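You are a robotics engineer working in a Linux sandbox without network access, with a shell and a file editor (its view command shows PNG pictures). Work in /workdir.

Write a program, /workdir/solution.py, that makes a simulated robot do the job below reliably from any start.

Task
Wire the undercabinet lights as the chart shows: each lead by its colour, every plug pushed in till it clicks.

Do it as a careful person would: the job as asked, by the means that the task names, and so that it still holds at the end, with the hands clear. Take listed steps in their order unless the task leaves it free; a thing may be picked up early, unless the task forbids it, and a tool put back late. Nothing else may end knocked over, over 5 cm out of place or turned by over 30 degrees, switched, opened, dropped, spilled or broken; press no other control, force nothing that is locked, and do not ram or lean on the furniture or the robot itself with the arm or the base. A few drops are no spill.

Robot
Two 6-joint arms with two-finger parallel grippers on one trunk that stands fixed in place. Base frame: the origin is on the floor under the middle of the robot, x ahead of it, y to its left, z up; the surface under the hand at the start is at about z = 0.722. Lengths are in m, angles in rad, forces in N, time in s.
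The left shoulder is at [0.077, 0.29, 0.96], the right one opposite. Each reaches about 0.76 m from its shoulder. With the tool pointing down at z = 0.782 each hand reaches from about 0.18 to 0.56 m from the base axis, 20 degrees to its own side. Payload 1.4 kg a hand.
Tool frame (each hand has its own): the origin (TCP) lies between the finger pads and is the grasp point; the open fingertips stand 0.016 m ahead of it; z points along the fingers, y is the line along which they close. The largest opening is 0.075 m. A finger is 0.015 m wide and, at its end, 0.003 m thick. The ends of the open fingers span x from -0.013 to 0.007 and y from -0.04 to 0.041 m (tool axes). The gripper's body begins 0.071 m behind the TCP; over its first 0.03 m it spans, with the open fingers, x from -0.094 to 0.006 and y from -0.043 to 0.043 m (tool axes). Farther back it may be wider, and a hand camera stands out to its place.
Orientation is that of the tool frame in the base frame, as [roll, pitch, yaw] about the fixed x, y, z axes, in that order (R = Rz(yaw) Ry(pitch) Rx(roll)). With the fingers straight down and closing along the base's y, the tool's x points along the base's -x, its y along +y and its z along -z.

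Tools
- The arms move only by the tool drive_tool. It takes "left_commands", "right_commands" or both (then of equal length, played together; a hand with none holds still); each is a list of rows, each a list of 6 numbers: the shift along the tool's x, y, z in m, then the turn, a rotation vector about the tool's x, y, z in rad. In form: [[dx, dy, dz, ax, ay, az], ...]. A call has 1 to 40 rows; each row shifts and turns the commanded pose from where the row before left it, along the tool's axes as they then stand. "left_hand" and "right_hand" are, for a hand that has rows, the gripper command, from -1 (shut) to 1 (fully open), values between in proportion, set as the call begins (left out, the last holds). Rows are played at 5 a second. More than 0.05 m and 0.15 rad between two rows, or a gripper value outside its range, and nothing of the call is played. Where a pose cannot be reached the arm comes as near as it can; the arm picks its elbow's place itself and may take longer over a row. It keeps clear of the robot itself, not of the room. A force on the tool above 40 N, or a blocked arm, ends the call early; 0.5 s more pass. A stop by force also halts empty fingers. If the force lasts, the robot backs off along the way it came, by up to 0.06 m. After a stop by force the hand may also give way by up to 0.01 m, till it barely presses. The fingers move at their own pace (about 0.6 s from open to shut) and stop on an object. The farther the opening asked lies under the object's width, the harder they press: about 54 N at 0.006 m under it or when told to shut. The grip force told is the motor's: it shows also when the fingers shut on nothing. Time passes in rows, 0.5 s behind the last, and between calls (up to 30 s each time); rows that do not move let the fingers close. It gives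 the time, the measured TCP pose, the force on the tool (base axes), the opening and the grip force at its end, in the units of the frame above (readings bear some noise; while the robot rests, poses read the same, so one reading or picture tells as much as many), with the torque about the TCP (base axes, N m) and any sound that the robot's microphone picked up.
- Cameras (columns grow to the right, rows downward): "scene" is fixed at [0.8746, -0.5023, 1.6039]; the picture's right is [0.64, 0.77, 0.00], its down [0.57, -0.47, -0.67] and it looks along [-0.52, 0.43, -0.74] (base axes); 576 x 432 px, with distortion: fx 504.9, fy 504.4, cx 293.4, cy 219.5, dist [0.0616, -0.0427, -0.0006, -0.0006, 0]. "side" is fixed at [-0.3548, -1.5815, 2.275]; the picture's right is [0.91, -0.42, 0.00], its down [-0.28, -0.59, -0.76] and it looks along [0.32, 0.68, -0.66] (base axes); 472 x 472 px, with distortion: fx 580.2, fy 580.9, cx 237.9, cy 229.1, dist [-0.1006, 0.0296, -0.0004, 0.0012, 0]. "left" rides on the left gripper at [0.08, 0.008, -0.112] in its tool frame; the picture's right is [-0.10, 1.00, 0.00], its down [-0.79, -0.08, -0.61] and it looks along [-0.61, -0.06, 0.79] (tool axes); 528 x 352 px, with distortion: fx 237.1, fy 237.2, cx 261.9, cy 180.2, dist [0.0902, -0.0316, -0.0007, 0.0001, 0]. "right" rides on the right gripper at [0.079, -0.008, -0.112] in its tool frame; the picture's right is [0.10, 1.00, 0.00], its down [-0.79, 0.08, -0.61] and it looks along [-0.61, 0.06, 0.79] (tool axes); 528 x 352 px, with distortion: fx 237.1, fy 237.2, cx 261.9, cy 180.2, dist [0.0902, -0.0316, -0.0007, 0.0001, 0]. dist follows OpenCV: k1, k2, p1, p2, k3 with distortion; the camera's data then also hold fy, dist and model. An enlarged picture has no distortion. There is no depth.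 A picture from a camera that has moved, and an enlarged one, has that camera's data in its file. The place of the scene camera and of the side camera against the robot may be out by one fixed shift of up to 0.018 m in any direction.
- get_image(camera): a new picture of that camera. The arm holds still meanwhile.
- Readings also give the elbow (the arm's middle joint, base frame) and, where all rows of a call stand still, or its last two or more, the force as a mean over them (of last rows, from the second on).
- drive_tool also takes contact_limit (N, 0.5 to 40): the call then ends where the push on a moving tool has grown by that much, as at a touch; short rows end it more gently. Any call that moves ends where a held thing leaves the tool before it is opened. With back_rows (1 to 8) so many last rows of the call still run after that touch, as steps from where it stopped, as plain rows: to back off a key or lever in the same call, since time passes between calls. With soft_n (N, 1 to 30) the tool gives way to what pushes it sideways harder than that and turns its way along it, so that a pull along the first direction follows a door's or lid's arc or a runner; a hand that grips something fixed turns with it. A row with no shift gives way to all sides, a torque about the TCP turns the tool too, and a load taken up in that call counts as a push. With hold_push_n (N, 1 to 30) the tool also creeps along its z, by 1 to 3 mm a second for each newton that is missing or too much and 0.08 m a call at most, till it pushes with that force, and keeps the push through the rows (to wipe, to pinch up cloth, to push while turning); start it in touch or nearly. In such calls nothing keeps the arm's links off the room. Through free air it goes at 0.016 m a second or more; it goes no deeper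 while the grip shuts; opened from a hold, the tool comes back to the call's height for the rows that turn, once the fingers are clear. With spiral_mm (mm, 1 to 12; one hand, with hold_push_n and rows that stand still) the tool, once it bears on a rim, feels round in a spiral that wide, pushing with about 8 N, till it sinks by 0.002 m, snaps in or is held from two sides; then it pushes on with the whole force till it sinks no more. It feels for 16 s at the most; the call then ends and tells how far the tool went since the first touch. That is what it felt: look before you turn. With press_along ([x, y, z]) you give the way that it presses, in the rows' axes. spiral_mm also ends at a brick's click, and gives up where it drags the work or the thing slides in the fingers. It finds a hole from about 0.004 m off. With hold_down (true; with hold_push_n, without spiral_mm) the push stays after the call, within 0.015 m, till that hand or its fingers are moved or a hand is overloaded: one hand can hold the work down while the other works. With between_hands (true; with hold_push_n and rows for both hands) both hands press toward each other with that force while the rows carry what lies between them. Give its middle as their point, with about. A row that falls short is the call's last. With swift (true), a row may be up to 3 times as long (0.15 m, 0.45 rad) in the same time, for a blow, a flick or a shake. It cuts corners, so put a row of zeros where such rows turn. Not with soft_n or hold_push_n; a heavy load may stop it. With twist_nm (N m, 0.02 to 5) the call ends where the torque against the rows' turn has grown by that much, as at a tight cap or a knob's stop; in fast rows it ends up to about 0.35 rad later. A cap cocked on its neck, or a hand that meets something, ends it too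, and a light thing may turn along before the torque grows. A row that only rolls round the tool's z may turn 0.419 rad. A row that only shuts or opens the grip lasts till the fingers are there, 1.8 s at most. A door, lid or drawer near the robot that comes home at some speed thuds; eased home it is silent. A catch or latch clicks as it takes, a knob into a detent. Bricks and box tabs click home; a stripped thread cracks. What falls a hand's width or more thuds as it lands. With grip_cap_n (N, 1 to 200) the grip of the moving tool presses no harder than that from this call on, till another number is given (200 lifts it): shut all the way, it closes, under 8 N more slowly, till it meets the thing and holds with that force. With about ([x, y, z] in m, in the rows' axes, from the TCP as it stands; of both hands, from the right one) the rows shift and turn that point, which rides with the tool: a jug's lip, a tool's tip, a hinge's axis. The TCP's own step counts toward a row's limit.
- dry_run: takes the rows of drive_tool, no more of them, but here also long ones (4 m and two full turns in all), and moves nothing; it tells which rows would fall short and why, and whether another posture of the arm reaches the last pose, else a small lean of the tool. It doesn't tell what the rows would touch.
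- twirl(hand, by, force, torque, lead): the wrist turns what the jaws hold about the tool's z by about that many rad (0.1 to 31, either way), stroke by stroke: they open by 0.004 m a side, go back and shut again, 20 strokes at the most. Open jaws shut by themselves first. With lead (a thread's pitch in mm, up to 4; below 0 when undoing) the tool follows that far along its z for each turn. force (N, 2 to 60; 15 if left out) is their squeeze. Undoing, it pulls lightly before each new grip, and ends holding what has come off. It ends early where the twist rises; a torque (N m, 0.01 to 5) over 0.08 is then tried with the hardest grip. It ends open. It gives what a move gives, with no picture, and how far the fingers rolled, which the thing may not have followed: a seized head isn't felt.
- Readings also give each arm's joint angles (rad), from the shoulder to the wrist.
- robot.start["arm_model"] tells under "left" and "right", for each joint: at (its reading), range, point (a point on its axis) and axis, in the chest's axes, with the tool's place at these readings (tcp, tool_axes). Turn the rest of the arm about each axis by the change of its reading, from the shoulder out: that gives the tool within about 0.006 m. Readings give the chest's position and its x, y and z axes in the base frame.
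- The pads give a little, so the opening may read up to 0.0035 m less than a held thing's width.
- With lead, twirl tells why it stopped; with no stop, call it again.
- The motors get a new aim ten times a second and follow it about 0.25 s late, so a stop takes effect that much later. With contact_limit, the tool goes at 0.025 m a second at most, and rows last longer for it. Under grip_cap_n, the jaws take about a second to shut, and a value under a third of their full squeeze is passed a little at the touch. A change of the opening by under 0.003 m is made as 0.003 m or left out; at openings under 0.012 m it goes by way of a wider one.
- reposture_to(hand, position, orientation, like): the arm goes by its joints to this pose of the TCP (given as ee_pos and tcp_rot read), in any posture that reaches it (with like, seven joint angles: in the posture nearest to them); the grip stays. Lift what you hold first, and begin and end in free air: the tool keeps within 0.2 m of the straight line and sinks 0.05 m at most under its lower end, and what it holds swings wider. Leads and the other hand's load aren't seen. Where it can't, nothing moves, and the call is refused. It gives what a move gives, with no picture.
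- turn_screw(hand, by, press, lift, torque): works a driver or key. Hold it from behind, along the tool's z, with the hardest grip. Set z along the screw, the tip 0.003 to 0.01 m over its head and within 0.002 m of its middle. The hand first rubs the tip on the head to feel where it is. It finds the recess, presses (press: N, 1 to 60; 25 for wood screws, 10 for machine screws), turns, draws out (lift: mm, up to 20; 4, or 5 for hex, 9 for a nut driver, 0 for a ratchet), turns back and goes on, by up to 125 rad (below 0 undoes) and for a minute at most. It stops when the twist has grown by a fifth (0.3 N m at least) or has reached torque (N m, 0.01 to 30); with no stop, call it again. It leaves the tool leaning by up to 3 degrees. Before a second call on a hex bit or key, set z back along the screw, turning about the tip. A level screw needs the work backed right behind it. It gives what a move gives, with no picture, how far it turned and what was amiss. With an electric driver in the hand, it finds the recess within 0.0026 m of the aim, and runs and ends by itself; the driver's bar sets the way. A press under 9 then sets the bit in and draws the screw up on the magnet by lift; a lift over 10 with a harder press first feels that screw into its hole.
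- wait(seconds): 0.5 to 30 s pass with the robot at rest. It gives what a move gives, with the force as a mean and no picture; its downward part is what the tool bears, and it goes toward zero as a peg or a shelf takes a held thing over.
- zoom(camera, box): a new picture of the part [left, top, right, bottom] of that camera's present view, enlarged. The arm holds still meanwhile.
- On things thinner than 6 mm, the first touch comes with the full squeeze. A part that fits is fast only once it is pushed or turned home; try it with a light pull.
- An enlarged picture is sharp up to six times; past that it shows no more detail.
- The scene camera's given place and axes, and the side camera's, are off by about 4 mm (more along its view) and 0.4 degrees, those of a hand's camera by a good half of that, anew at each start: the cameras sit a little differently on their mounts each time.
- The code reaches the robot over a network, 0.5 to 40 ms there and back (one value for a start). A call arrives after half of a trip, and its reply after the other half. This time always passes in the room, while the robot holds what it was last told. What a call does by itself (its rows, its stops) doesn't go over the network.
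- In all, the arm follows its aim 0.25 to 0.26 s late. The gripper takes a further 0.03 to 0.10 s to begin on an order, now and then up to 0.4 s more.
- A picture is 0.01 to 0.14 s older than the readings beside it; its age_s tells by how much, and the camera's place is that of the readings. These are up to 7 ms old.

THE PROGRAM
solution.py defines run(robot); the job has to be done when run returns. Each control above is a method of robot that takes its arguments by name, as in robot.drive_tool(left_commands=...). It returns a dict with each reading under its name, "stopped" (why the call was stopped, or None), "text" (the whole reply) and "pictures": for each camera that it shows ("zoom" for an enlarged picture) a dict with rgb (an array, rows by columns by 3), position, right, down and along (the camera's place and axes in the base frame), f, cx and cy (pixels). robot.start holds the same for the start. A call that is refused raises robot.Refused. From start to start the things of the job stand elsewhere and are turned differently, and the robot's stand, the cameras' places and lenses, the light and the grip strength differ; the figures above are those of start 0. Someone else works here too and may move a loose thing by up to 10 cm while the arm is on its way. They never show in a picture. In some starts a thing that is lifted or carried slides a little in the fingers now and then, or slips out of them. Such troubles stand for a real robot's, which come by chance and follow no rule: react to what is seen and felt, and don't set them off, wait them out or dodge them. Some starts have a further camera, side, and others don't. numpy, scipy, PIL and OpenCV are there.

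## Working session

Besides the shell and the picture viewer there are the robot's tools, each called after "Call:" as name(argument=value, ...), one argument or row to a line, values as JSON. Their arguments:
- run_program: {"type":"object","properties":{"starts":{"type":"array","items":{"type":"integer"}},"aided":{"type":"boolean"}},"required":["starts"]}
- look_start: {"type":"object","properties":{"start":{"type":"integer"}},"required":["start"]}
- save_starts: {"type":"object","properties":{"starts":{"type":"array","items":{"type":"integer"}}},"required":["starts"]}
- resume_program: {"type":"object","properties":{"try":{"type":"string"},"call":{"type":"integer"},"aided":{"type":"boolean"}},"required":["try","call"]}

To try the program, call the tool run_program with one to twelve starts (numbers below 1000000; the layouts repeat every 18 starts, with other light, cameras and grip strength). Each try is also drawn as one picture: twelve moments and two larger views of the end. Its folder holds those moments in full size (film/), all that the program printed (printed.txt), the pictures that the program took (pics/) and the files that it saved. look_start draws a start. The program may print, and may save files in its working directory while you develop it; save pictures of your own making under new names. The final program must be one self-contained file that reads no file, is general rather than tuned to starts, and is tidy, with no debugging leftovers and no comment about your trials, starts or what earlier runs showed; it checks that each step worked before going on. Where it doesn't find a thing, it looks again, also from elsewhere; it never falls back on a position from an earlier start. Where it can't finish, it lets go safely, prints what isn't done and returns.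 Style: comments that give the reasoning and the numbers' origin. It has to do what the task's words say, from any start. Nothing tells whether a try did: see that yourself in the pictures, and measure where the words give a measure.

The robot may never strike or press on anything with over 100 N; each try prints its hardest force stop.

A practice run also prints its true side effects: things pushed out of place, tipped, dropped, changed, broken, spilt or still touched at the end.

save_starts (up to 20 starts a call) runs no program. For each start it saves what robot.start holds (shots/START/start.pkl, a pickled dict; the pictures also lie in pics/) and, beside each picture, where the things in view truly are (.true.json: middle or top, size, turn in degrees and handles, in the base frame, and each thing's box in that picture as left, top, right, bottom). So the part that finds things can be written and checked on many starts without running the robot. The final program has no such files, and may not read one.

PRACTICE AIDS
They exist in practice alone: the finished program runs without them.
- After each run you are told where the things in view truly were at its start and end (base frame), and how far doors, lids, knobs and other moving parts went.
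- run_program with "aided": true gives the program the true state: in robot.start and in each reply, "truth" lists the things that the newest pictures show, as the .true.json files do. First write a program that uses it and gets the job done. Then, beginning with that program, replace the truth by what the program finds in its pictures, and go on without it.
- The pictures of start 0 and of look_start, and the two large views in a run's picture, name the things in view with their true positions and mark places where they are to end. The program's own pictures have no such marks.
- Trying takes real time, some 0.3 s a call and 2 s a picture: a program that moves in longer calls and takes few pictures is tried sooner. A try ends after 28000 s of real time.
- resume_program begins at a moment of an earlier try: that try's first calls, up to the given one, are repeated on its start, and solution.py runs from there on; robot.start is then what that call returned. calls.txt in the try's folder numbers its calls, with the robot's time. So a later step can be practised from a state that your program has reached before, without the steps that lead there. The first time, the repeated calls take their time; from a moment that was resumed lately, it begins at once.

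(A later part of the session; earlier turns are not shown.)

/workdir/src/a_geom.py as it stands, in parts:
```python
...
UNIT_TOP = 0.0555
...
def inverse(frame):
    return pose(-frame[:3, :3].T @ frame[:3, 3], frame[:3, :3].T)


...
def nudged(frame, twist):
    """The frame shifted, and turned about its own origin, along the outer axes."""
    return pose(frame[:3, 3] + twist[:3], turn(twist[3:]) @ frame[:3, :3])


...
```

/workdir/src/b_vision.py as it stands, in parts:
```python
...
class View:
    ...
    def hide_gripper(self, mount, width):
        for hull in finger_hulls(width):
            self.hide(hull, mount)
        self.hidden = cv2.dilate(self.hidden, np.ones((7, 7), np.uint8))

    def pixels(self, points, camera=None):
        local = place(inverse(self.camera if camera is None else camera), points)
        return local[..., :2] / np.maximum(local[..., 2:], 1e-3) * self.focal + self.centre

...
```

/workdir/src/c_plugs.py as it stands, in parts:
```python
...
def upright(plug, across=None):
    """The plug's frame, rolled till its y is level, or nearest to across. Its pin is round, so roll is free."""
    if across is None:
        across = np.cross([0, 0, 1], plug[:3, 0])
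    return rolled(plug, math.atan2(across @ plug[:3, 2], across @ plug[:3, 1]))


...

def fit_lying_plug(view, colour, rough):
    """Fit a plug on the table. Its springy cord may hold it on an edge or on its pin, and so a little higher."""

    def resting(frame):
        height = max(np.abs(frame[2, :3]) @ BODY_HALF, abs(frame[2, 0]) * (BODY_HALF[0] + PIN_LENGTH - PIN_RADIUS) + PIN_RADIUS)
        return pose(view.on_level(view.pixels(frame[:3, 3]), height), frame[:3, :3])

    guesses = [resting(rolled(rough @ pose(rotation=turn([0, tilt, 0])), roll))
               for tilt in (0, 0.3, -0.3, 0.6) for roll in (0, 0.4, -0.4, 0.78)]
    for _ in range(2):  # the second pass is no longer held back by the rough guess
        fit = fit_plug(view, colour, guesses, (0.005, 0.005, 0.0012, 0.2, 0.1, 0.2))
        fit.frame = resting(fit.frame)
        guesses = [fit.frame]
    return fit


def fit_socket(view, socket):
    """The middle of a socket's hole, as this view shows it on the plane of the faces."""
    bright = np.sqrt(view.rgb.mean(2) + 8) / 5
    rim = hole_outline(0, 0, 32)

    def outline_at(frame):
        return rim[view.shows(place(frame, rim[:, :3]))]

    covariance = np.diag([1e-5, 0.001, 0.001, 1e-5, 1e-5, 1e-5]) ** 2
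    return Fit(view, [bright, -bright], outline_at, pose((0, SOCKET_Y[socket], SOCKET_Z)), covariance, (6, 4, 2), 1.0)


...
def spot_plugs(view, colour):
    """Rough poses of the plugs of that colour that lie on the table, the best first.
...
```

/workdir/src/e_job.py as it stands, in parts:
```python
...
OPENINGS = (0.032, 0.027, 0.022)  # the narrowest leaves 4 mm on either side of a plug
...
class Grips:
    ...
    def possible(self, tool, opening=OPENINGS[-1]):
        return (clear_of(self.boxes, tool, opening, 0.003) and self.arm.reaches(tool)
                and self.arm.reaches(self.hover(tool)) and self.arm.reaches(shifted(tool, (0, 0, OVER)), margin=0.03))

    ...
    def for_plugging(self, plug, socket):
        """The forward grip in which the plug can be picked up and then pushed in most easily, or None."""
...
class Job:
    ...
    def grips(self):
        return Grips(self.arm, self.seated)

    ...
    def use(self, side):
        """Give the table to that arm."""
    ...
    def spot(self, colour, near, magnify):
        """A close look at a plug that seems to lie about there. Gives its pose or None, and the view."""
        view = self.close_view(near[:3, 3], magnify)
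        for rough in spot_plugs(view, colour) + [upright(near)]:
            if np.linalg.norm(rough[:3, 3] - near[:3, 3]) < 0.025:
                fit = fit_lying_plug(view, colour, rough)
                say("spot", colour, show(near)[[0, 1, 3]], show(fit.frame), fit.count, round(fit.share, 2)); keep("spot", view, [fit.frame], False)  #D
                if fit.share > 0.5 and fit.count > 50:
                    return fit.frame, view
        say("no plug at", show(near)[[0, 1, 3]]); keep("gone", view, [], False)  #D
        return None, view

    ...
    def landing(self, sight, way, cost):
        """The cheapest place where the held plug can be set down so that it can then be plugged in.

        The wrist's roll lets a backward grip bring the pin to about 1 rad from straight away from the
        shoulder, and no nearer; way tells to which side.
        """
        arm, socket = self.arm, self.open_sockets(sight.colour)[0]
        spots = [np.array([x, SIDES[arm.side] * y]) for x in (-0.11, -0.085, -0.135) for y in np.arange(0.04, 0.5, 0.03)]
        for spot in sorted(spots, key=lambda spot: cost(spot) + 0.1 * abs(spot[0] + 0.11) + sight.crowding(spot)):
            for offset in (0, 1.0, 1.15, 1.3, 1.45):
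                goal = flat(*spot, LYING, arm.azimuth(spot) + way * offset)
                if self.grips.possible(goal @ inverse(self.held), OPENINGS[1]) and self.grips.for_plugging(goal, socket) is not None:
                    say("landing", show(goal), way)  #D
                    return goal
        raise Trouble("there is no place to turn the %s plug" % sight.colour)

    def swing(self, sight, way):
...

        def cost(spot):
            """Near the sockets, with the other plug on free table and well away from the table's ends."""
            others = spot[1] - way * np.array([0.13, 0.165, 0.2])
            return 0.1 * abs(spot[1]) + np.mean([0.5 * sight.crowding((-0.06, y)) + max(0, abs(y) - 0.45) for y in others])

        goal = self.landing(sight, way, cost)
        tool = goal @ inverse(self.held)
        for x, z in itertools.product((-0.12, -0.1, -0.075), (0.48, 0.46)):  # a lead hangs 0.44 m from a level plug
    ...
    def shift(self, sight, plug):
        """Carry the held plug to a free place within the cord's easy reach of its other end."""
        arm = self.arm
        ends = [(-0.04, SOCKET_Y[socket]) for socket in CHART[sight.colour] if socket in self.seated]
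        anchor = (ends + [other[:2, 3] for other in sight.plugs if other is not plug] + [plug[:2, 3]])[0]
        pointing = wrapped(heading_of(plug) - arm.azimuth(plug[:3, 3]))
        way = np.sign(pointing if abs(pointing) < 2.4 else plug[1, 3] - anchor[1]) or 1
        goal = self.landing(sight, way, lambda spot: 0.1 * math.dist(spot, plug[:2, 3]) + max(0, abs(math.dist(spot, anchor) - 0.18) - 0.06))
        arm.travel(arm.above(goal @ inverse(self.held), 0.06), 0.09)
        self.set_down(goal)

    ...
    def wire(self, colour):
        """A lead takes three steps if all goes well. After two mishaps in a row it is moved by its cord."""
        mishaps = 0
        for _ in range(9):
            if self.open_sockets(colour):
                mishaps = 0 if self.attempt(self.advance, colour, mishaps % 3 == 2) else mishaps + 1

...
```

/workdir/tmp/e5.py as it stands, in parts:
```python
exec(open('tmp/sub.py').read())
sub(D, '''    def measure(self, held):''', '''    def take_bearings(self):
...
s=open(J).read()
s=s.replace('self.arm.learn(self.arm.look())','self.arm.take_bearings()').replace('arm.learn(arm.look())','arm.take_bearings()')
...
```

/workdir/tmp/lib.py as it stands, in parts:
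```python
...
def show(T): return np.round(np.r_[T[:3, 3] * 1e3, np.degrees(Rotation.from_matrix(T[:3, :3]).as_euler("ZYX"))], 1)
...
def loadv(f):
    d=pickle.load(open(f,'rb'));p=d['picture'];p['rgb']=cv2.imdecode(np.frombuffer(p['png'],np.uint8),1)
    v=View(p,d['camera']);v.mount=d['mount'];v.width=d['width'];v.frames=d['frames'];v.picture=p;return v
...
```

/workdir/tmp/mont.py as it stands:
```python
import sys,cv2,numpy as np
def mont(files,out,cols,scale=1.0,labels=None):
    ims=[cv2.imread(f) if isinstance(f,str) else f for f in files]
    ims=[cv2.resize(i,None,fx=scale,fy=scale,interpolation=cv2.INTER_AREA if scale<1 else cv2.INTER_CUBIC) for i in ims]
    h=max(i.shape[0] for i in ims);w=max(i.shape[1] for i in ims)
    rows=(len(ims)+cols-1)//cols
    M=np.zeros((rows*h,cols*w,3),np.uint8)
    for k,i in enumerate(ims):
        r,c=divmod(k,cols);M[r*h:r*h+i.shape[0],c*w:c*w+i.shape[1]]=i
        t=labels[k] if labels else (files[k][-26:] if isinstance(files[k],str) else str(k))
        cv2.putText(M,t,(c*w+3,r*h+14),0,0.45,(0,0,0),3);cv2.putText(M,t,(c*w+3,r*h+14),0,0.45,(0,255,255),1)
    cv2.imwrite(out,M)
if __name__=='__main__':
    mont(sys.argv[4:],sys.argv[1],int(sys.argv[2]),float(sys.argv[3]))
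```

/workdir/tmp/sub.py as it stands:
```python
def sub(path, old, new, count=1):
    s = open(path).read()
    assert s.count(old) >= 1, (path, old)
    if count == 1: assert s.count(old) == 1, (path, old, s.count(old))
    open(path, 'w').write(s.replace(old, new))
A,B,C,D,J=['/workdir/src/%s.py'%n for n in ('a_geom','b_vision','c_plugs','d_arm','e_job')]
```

```bash
cd /workdir && F='^\[[0-9]*\] \(learn \|push\|gate2\|touch\|hole\|rub\|INSPECT\|edge roll\|DEPTH\|T0\|over\)'; echo == 56; grep -v "$F" runs/037_start56/log.txt | awk -F'[][]' '$2>=420 && $2<720' | cut -c1-180
```

```text
== 56
[425] SEATED RANGE [-16.    0.1  -0.1  -0.3   0.2   0.2] [-1.5  2.   4. ] 
[437] spot yellow [-156. -424. -165.] [-156.  -423.5    7.4 -164.7   -1.2    2.4] 126 0.88
[438] spot yellow [-144. -464. -165.] [-145.  -463.7    7.5 -164.8   -1.2   -2.7] 131 0.92
[438] SURVEY yellow [-156.  -423.5    7.4 -164.7   -1.2    2.4] [-145.  -463.7    7.5 -164.8   -1.2   -2.7] truth [-139. -429.    7.  -75.   90.] [-126. -469.    7.  -75.   90.]
[440] spot yellow [-145.  -463.7 -164.8] [-145.7 -463.7    7.3 -164.7   -0.5    2.7] 132 0.94
[443] closed 0.0129 [-0.9  0.   0.5 -0.1  0.1  0.3] [3.3 0.6 3. ] 0.032
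[443] landing [-110.  -190.     6.9   84.7    0.     0. ] 1.0
[446] hang [-123.6 -330.2  475.9  -95.3   -2.    47.7] [ -75. -383.   43.    0.    3.] [-102. -333.  470.  176.   85.]
[457] spot yellow [-108.  -186.    37.5] [-109.1 -184.9   11.7   45.    20.6    3.4] 120 0.92
[461] spot yellow [ -72. -386.  -15.] [ -72.9 -385.     7.3  -11.5   -0.3   -2.9] 111 0.84
[461] SURVEY yellow [-109.1 -184.9   11.7   45.    20.6    3.4] [ -72.9 -385.     7.3  -11.5   -0.3   -2.9] truth [ -58. -386.    7.   79.   90.] [-104. -188.   12.  134.   67.]
[463] spot yellow [-109.1 -184.9   45. ] [-109.6 -184.8   11.7   44.2   21.8   -1.2] 137 0.91
[467] closed 0.0132 [ 0.5  0.1  0.4  0.2  0.  -0.2] [0.  1.2 3.2] 0.022
[470] INJECT [-107.9 -141.2   79.3   34.6    8.8    0.7]
[471] TROUBLE injected slip
[479] spot yellow [ -92. -138.   45.] [ -92.5 -137.5   10.1   47.9  -13.6   -1. ] 92 0.72
[483] spot yellow [ -72.  -384.   -22.5] [ -72.1 -384.8    7.3  -22.9   -0.3   -3.2] 121 0.92
[483] SURVEY yellow [ -92.5 -137.5   10.1   47.9  -13.6   -1. ] [ -72.1 -384.8    7.3  -22.9   -0.3   -3.2] truth [ -57. -386.    7.   67.   90.] [ -97. -142.   28.  133.   78.]
[485] spot yellow [ -92.5 -137.5   47.9] [ -92.4 -138.9   10.5   56.9  -13.6   -5.3] 10 0.07
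[485] no plug at [ -92.5 -137.5   47.9]
[485] TROUBLE the yellow plug isn't where it was seen
[492] spot yellow [ -92. -138.   45.] [ -92.4 -137.7    9.7   47.7  -12.2   -0.8] 95 0.74
[496] spot yellow [ -72.  -384.   -22.5] [ -72.3 -384.9    7.5  -23.2   -1.3   -3.2] 112 0.86
[496] SURVEY yellow [ -92.4 -137.7    9.7   47.7  -12.2   -0.8] [ -72.3 -384.9    7.5  -23.2   -1.3   -3.2] truth [ -57. -386.    7.   67.   90.] [ -97. -142.   28.  133.   78.]
[496] BY CORD [ -92.4 -137.7    9.7   47.7  -12.2   -0.8]
[502] backing off 3.1 -3.0
[504] closed 0.0115 [-0.1 -0.1  2.3  0.  -0.2 -0.3] [ 0.4  0.1 -0.4] 0.032
[504] TROUBLE the fingers didn't close on the yellow cord alone
[511] spot yellow [ -94. -138.   45.] [ -94.6 -136.9    8.8   47.3   -3.9    8.9] 94 0.73
[512] spot yellow [-200.  -326.     7.5] [-197.6 -321.5    7.4   -6.3   -1.6   -1.3] 4 0.03
[512] no plug at [-200.  -326.     7.5]
[516] spot yellow [ -72.  -384.   -22.5] [ -72.1 -384.8    7.3  -23.    -0.4   -3.2] 112 0.85
[516] SURVEY yellow [ -94.6 -136.9    8.8   47.3   -3.9    8.9] [ -72.1 -384.8    7.3  -23.    -0.4   -3.2] truth [ -57. -386.    7.   67.   90.] [ -99. -141.   27.  134.   78.]
[518] spot yellow [ -94.6 -136.9   47.3] [-100.7 -146.7   14.8   46.4   27.9  -29.7] 31 0.22
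[518] no plug at [ -94.6 -136.9   47.3]
[518] TROUBLE the yellow plug isn't where it was seen
[525] spot yellow [ -94. -138.   45.] [ -94.5 -137.2    8.4   46.     2.7    8.4] 86 0.67
[526] spot yellow [-198. -328.    0.] [-194.2 -331.     9.   -29.5   -1.4  -18.5] 41 0.31
[526] no plug at [-198. -328.    0.]
[530] spot yellow [ -72.  -384.   -22.5] [ -72.2 -385.     7.4  -23.    -0.7   -3.3] 116 0.89
[530] SURVEY yellow [ -94.5 -137.2    8.4   46.     2.7    8.4] [ -72.2 -385.     7.4  -23.    -0.7   -3.3] truth [ -57. -386.    7.   67.   90.] [ -99. -141.   27.  134.   78.]
[532] spot yellow [ -94.5 -137.2   46. ] [-112.4 -148.4   17.1   55.    42.8  -12.6] 42 0.28
[532] no plug at [ -94.5 -137.2   46. ]
[532] TROUBLE the yellow plug isn't where it was seen
[539] spot yellow [ -94. -138.   45.] [ -94.5 -137.1    8.2   46.2    1.8    8.6] 86 0.66
[540] spot yellow [-200.  -326.     7.5] [-200.7 -328.7    7.9  -17.6   -2.4   -4.2] 18 0.19
[540] no plug at [-200.  -326.     7.5]
[544] spot yellow [ -72.  -384.   -22.5] [ -72.1 -384.9    7.5  -23.2   -1.3   -3.1] 117 0.9
[544] SURVEY yellow [ -94.5 -137.1    8.2   46.2    1.8    8.6] [ -72.1 -384.9    7.5  -23.2   -1.3   -3.1] truth [ -57. -386.    7.   67.   90.] [ -99. -141.   27.  134.   78.]
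[544] BY CORD [ -94.5 -137.1    8.2   46.2    1.8    8.6]
[549] closed 0.0115 [ 0.5  0.3 -0.9 -0.2  0.1 -0.3] [-2.7 -3.   2.2] 0.032
[549] TROUBLE the fingers didn't close on the yellow cord alone
[556] spot yellow [ -94. -136.   45.] [ -95.4 -136.3    8.4   48.5   -1.9   10.1] 92 0.71
[560] spot yellow [ -72.  -384.   -22.5] [ -72.2 -384.8    7.5  -23.1   -1.    -3. ] 115 0.88
[560] SURVEY yellow [ -95.4 -136.3    8.4   48.5   -1.9   10.1] [ -72.2 -384.8    7.5  -23.1   -1.    -3. ] truth [ -57. -386.    7.   67.   90.] [-100. -140.   27.  135.   78.]
[562] spot yellow [ -95.4 -136.3   48.5] [-102.4 -146.5   15.3   50.6   30.    37.3] 13 0.09
[562] no plug at [ -95.4 -136.3   48.5]
[562] TROUBLE the yellow plug isn't where it was seen
[569] spot yellow [ -94. -136.   45.] [ -95.7 -136.1    8.1   48.2   -0.4   10.4] 88 0.68
[573] spot yellow [ -72.  -384.   -22.5] [ -72.1 -384.9    7.4  -23.    -0.7   -3. ] 113 0.86
[573] SURVEY yellow [ -95.7 -136.1    8.1   48.2   -0.4   10.4] [ -72.1 -384.9    7.4  -23.    -0.7   -3. ] truth [ -57. -386.    7.   67.   90.] [-100. -140.   27.  135.   78.]
[575] spot yellow [ -95.7 -136.1   48.2] [-102.5 -143.5   15.5   42.5   30.9   44. ] 16 0.11
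[575] no plug at [ -95.7 -136.1   48.2]
[575] TROUBLE the yellow plug isn't where it was seen
[590] closed 0.0129 [-0.9 -0.8  0.  -0.2  0.5  0.2] [-4.5 -4.8  4.3] 0.027
[628] spot yellow [ -94. -136.   45.] [ -95.6 -136.3    8.6   47.2    3.1    9.4] 93 0.72
[632] spot yellow [ -72.  -386.   -22.5] [ -72.2 -384.9    7.5  -23.2   -1.2   -3.1] 116 0.89
[632] SURVEY yellow [ -95.6 -136.3    8.6   47.2    3.1    9.4] [ -72.2 -384.9    7.5  -23.2   -1.2   -3.1] truth [ -57. -386.    7.   67.   90.] [-100. -140.   27.  135.   78.]
[634] spot yellow [ -95.6 -136.3   47.2] [ -91.2 -120.7   10.5   43.7    6.3  -24.4] 80 0.57
[636] spot yellow [ -91.2 -120.7   43.7] [ -92.1 -124.     9.3   44.7    1.4   22.3] 84 0.58
[642] closed 0.0132 [ 1.  -0.1 -0.   0.3 -0.2  0. ] [-3.9 -1.   2.2] 0.022
[649] inhand [  8.9   0.4 -10.1  -0.1  11.4  -0.4] 59 0.7 0.0132
[649] TROUBLE the right arm can't push into DIMMER A in this grip
[661] spot yellow [ -78. -336.  -60.] [ -78.8 -334.9    7.3  -64.5   -0.9   -1.7] 130 0.87
[662] spot yellow [-108.    10.    67.5] [-111.7    4.1   16.    68.    38.8   20.3] 128 0.91
[665] SURVEY yellow [-111.7    4.1   16.    68.    38.8   20.3] [ -78.8 -334.9    7.3  -64.5   -0.9   -1.7] truth [ -67. -337.    7.   26.   90.] [-115.    1.   16.  145.   51.]
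[667] spot yellow [-111.7    4.1   68. ] [-110.8    4.3   15.9   68.    38.4   21.4] 115 0.89
[674] closed 0.0132 [ 1.5  1.4 -0.3  0.5 -0.5  0.1] [4.7 2.5 3.2] 0.022
[681] inhand [-1.3  0.3 -2.6 -0.3  0.3 -0.7] 72 0.84 0.0132
[700] SEATED DIMMER A [-15.2  -0.    0.1  -0.6   0.1   0.3] [-1.8 -0.6  2.1] 
[709] spot yellow [ -82.  -316.   -67.5] [ -83.  -315.1    7.3  -67.9   -1.2   -1.1] 129 0.95
[712] SURVEY yellow [ -83.  -315.1    7.3  -67.9   -1.2   -1.1] truth [ -72. -317.    7.   22.   90.] [-18.  25.  36.  90.  90.]
[714] spot yellow [ -83.  -315.1  -67.9] [ -84.5 -313.8    6.9  -67.7   -0.2    0.2] 134 0.89
[718] closed 0.0129 [ 0.5  0.6 -0.6  0.2  0.1 -0.2] [-2.4 -0.   0.2] 0.032
```

```bash
cd /workdir && ls runs/037_start64/v6[012]*.jpg runs/037_start64/v44*.jpg; grep "^\[\(44\|6[012]\|78\|79\)" runs/037_start64/log.txt | cut -c1-160 | grep -v "learn \|INSPECT"; python3 - <<'EOF'
import re,glob,numpy as np
for f in sorted(glob.glob('/workdir/runs/037*/log.txt')):
    L=open(f).read().split('\n');out=[]
    for c in ('red','blue','green','yellow'):
        t0=[l for l in L if 'T0 '+c in l][0];s=[l for l in L if 'SURVEY '+c in l][0].split('truth')[1]
        P=lambda t:np.array(sorted([[float(x) for x in m.split()[:2]] for m in re.findall(r'\[([^\]]*)\]',t) if len(m.split())==5],key=lambda p:p[1]))
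        a,b=P(t0),P(s)
        out.append(np.abs(a-b).max() if a.shape==b.shape and len(a) else None)
    print(f[-20:],out)
EOF
```

```text
runs/037_start64/v441_survey.jpg
runs/037_start64/v445_spot.jpg
runs/037_start64/v602_check.jpg
runs/037_start64/v605_check.jpg
runs/037_start64/v609_survey.jpg
runs/037_start64/v612_survey.jpg
runs/037_start64/v615_survey.jpg
runs/037_start64/v618_survey.jpg
runs/037_start64/v621_survey.jpg
runs/037_start64/v624_survey.jpg
[61] closed 0.0131 [-0.8 -0.1  0.9 -0.2  0.3 -0.4] [-2.8  1.4  3.2] 0.022
[78] DEPTH 0 [-20.   -0.3  -0.9  -0.4  -0.2  -0.2] [-8.2 -1.5  0.6] 
[79] push 10 [-16.    0.3   0.9  -0.3  -0.4   0.2] [-15.6   6.    2. ] 
[441] SURVEY green [-110.4 -188.9    9.3  -25.1    9.     2.9] truth [-118. -201.    7.   64.   90.] [-19. -81.  36.  90.  90.]
[445] spot green [-110.4 -188.9  -25.1] [-110.  -190.2    7.1  -25.9   -0.8    0.8] 145 0.96
[445] TROUBLE no grip suits the green plug as it lies
[624] SURVEY green truth [-115. -204.    7.   60.   90.] [-19. -81.  36.  90.  90.]
[624] BY CORD [ -90.  -196.     6.9  -14.     0.     0. ]
[624] TROUBLE no grip reaches a green plug or its cord
[784] spot green [-110.  -196.   -37.5] [-108.5 -193.7    9.3  -24.2   10.     0.6] 99 0.77
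[784] SURVEY green [-108.5 -193.7    9.3  -24.2   10.     0.6] truth [-115. -204.    7.   60.   90.] [-19. -81.  36.  90.  90.]
[784] BY CORD [-108.5 -193.7    9.3  -24.2   10.     0.6]
[790] TROUBLE the right hand doesn't get to where it is sent
/037_start54/log.txt [np.float64(0.0), np.float64(0.0), np.float64(0.0), np.float64(0.0)]
/037_start55/log.txt [np.float64(0.0), np.float64(0.0), np.float64(0.0), np.float64(0.0)]
/037_start56/log.txt [np.float64(0.0), np.float64(0.0), np.float64(0.0), np.float64(0.0)]
/037_start57/log.txt [np.float64(0.0), np.float64(0.0), np.float64(0.0), np.float64(0.0)]
/037_start59/log.txt [np.float64(0.0), np.float64(0.0), np.float64(0.0), np.float64(15.0)]
/037_start61/log.txt [np.float64(0.0), np.float64(0.0), np.float64(0.0), np.float64(0.0)]
/037_start62/log.txt [np.float64(0.0), np.float64(0.0), np.float64(0.0), np.float64(0.0)]
/037_start63/log.txt [np.float64(0.0), np.float64(0.0), np.float64(0.0), np.float64(0.0)]
/037_start64/log.txt [np.float64(0.0), np.float64(0.0), np.float64(0.0), np.float64(0.0)]
/037_start66/log.txt [np.float64(0.0), np.float64(0.0), np.float64(0.0), np.float64(0.0)]
/037_start68/log.txt [np.float64(0.0), np.float64(0.0), np.float64(0.0), np.float64(0.0)]
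/037_start69/log.txt [np.float64(0.0), np.float64(0.0), np.float64(0.0), np.float64(2.0)]
```

```bash
cd /workdir && python3 tmp/mont.py tmp/m.png 2 1 runs/037_start64/v441_survey.jpg runs/037_start64/v609_survey.jpg runs/037_start56/v478_survey.jpg runs/037_start56/v485_gone.jpg; ls runs/037_start56/v47*.jpg runs/037_start56/v48*.jpg
```

```text
runs/037_start56/v478_survey.jpg
runs/037_start56/v479_spot.jpg
runs/037_start56/v482_survey.jpg
runs/037_start56/v483_spot.jpg
runs/037_start56/v485_gone.jpg
runs/037_start56/v485_spot.jpg
```

View /workdir/tmp/m.png

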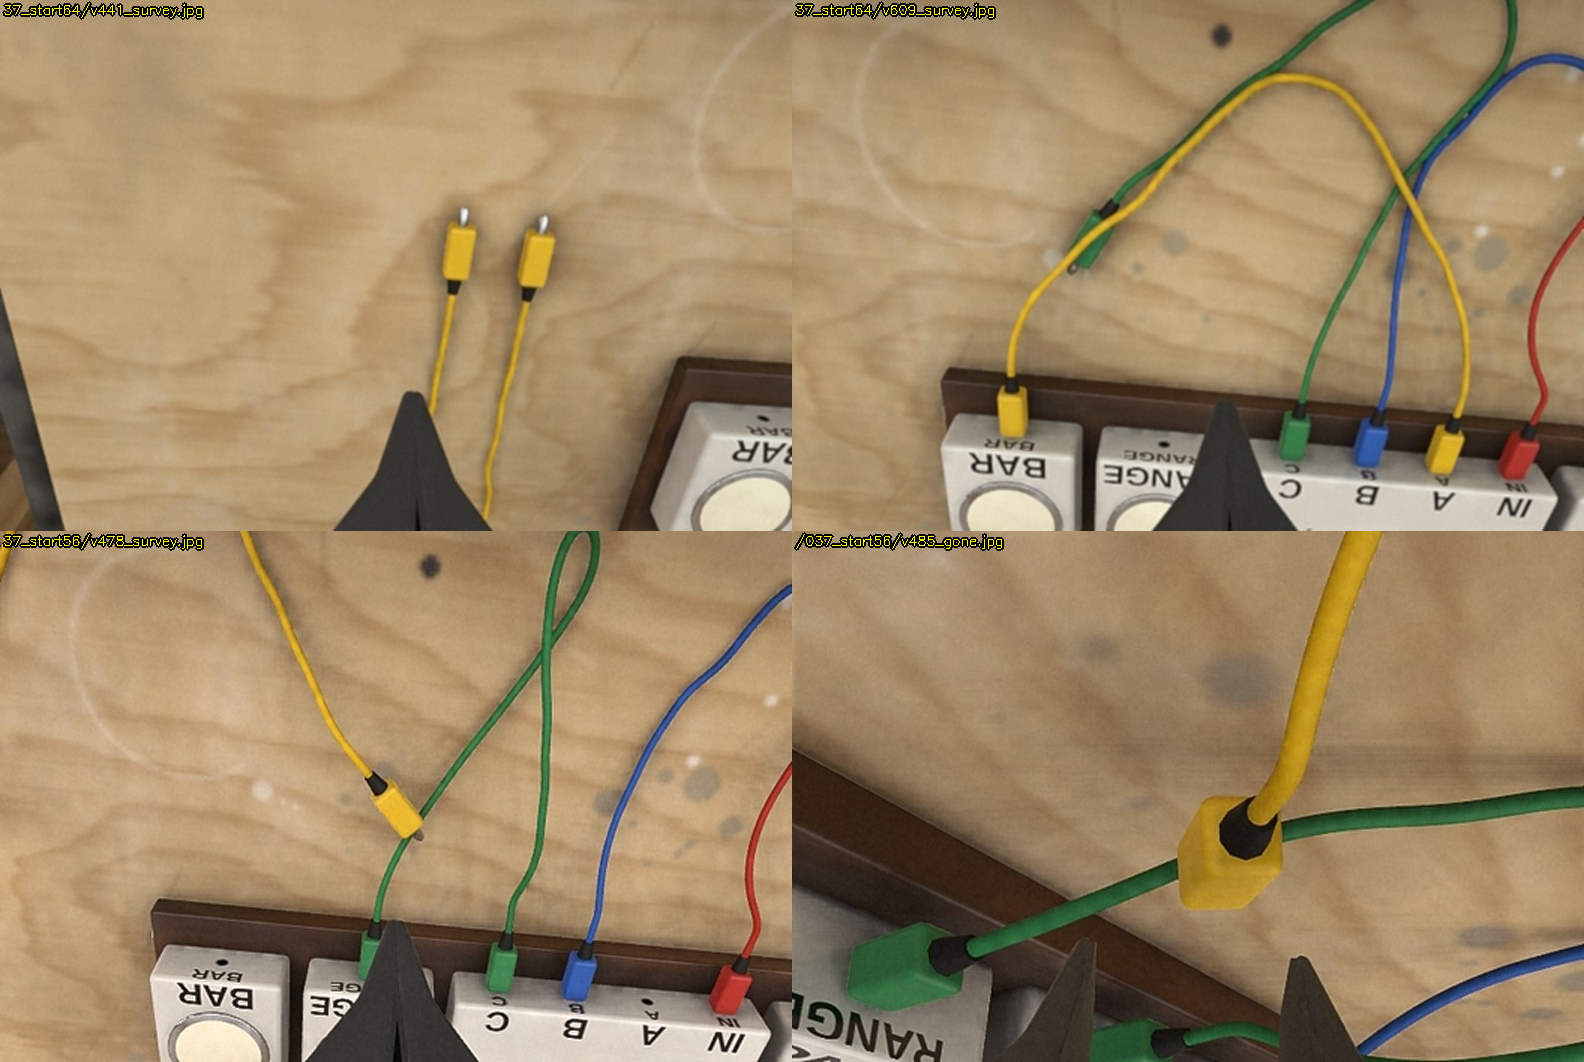

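```bash
cd /workdir && cp -r src tmp/src_before_e6 && cat > tmp/e6.py <<'EOF'
exec(open('tmp/sub.py').read())
sub(C, '''def fit_lying_plug(view, colour, rough):
    """Fit a plug on the table. Its springy cord may hold it on an edge or on its pin, and so a little higher."""
''', '''def fit_resting_plug(view, colour, rough, floor):
    """Fit a plug that rests at that height. Its springy cord may hold it on an edge or on its pin, and so a little higher."""
''')
sub(C, '''view.pixels(frame[:3, 3]), height), frame[:3, :3])''', '''view.pixels(frame[:3, 3]), floor + height), frame[:3, :3])''')
sub(C, '''def fit_socket(view, socket):''', '''def fit_loose_plug(view, colour, rough):
    """Fit a plug on the table or, if it looks too large for that, on the board, a unit or another lead's cord."""
    best = fit_resting_plug(view, colour, rough, 0)
    if best.share < 0.75:  # a right fit matches 0.8 to 0.95 of the outline
        raised = [fit_resting_plug(view, colour, rough, floor) for floor in (*np.arange(0.005, 0.036, 0.005), UNIT_TOP)]
        best = max([best] + [fit for fit in raised if fit.share > max(0.7, best.share + 0.12)], key=lambda fit: fit.share)
    return best


def fit_socket(view, socket):''')
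sub(J, '''            if np.linalg.norm(rough[:3, 3] - near[:3, 3]) < 0.025:
                fit = fit_lying_plug(view, colour, rough)
''', '''            if math.dist(rough[:2, 3], near[:2, 3]) < 0.06:  # seen aslant, a raised plug seems farther off
                fit = fit_loose_plug(view, colour, rough)
''')
sub(J, '''                if fit.share > 0.5 and fit.count > 50:
''', '''                if fit.share > 0.5 and fit.count > 50 and math.dist(fit.frame[:2, 3], near[:2, 3]) < 0.025:
''')
sub(J, '''        for rough in spot_plugs(view, colour) + [upright(near)]:
''', '''        for rough in sorted(spot_plugs(view, colour), key=lambda rough: math.dist(rough[:2, 3], near[:2, 3])) + [upright(near)]:
''')
sub(J, '''                if self.grips.possible(goal @ inverse(self.held), OPENINGS[1]) and self.grips.for_plugging(goal, socket) is not None:
''', '''                outcomes = goal, nudged(goal, [-0.008, 0, 0, 0, 0, -0.1 * way])  # a plug that is let go springs back a little
                if self.grips.possible(goal @ inverse(self.held), OPENINGS[1]) and all(
                        self.grips.for_plugging(outcome, socket) is not None for outcome in outcomes):
''')
sub(J, '''        goal = self.landing(sight, way, lambda spot: 0.1 * math.dist(spot, plug[:2, 3]) + max(0, abs(math.dist(spot, anchor) - 0.18) - 0.06))
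''', '''
        def cost(spot):
            """Near where the plug lay, but not just there, where it was of no use."""
            return 0.3 * abs(math.dist(spot, plug[:2, 3]) - 0.04) + max(0, abs(math.dist(spot, anchor) - 0.18) - 0.06)

        goal = self.landing(sight, way, cost)
''')
sub(J, 'for _ in range(9):', 'for _ in range(12):')
EOF
python3 tmp/e6.py; cat > tmp/t3.py <<'EOF'
exec(open('tmp/lib.py').read())
import os
for f in ['v479_spot','v485_gone','v518_gone','v532_gone','v562_gone','v634_spot','v636_spot','v512_gone','v526_gone']:
    v=loadv('runs/037_start56/%s.pkl'%f); v.hide_gripper(v.mount,v.width)
    t=time.time()
    for r in spot_plugs(v,'yellow'):
        fit=fit_loose_plug(v,'yellow',r)
        print(f,show(r)[:4],'->',show(fit.frame),fit.count,round(fit.share,2),round(time.time()-t,1))
EOF
python3 tmp/t3.py
```

```text
v479_spot [ -92.  -138.     6.9   45. ] -> [-103.5 -139.    35.9   41.    13.6   -8.8] 130 0.94 1.1
v485_gone [ -74.  -104.     6.9   37.5] -> [-106.9 -143.1   30.4   41.8   11.2   -8.6] 135 0.97 0.9
v518_gone [ -80.  -108.     6.9   37.5] -> [-102.5 -135.5   24.5   43.4   10.8   -1.4] 139 0.97 1.0
v532_gone [ -84.  -112.     6.9   37.5] -> [-102.5 -135.    24.5   43.5   10.6   -1.9] 140 0.97 1.1
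v562_gone [ -82.  -108.     6.9   37.5] -> [ -93.9 -123.    14.6   44.4   10.8   -1.8] 139 0.98 1.1
v634_spot [ -86.  -114.     6.9   45. ] -> [-111.1 -146.5   34.7   44.8   11.9    0.7] 140 0.96 1.1
v636_spot [ -92.  -124.     6.9   45. ] -> [-107.2 -140.    29.8   44.3   12.    -1.7] 135 0.9 1.1
```

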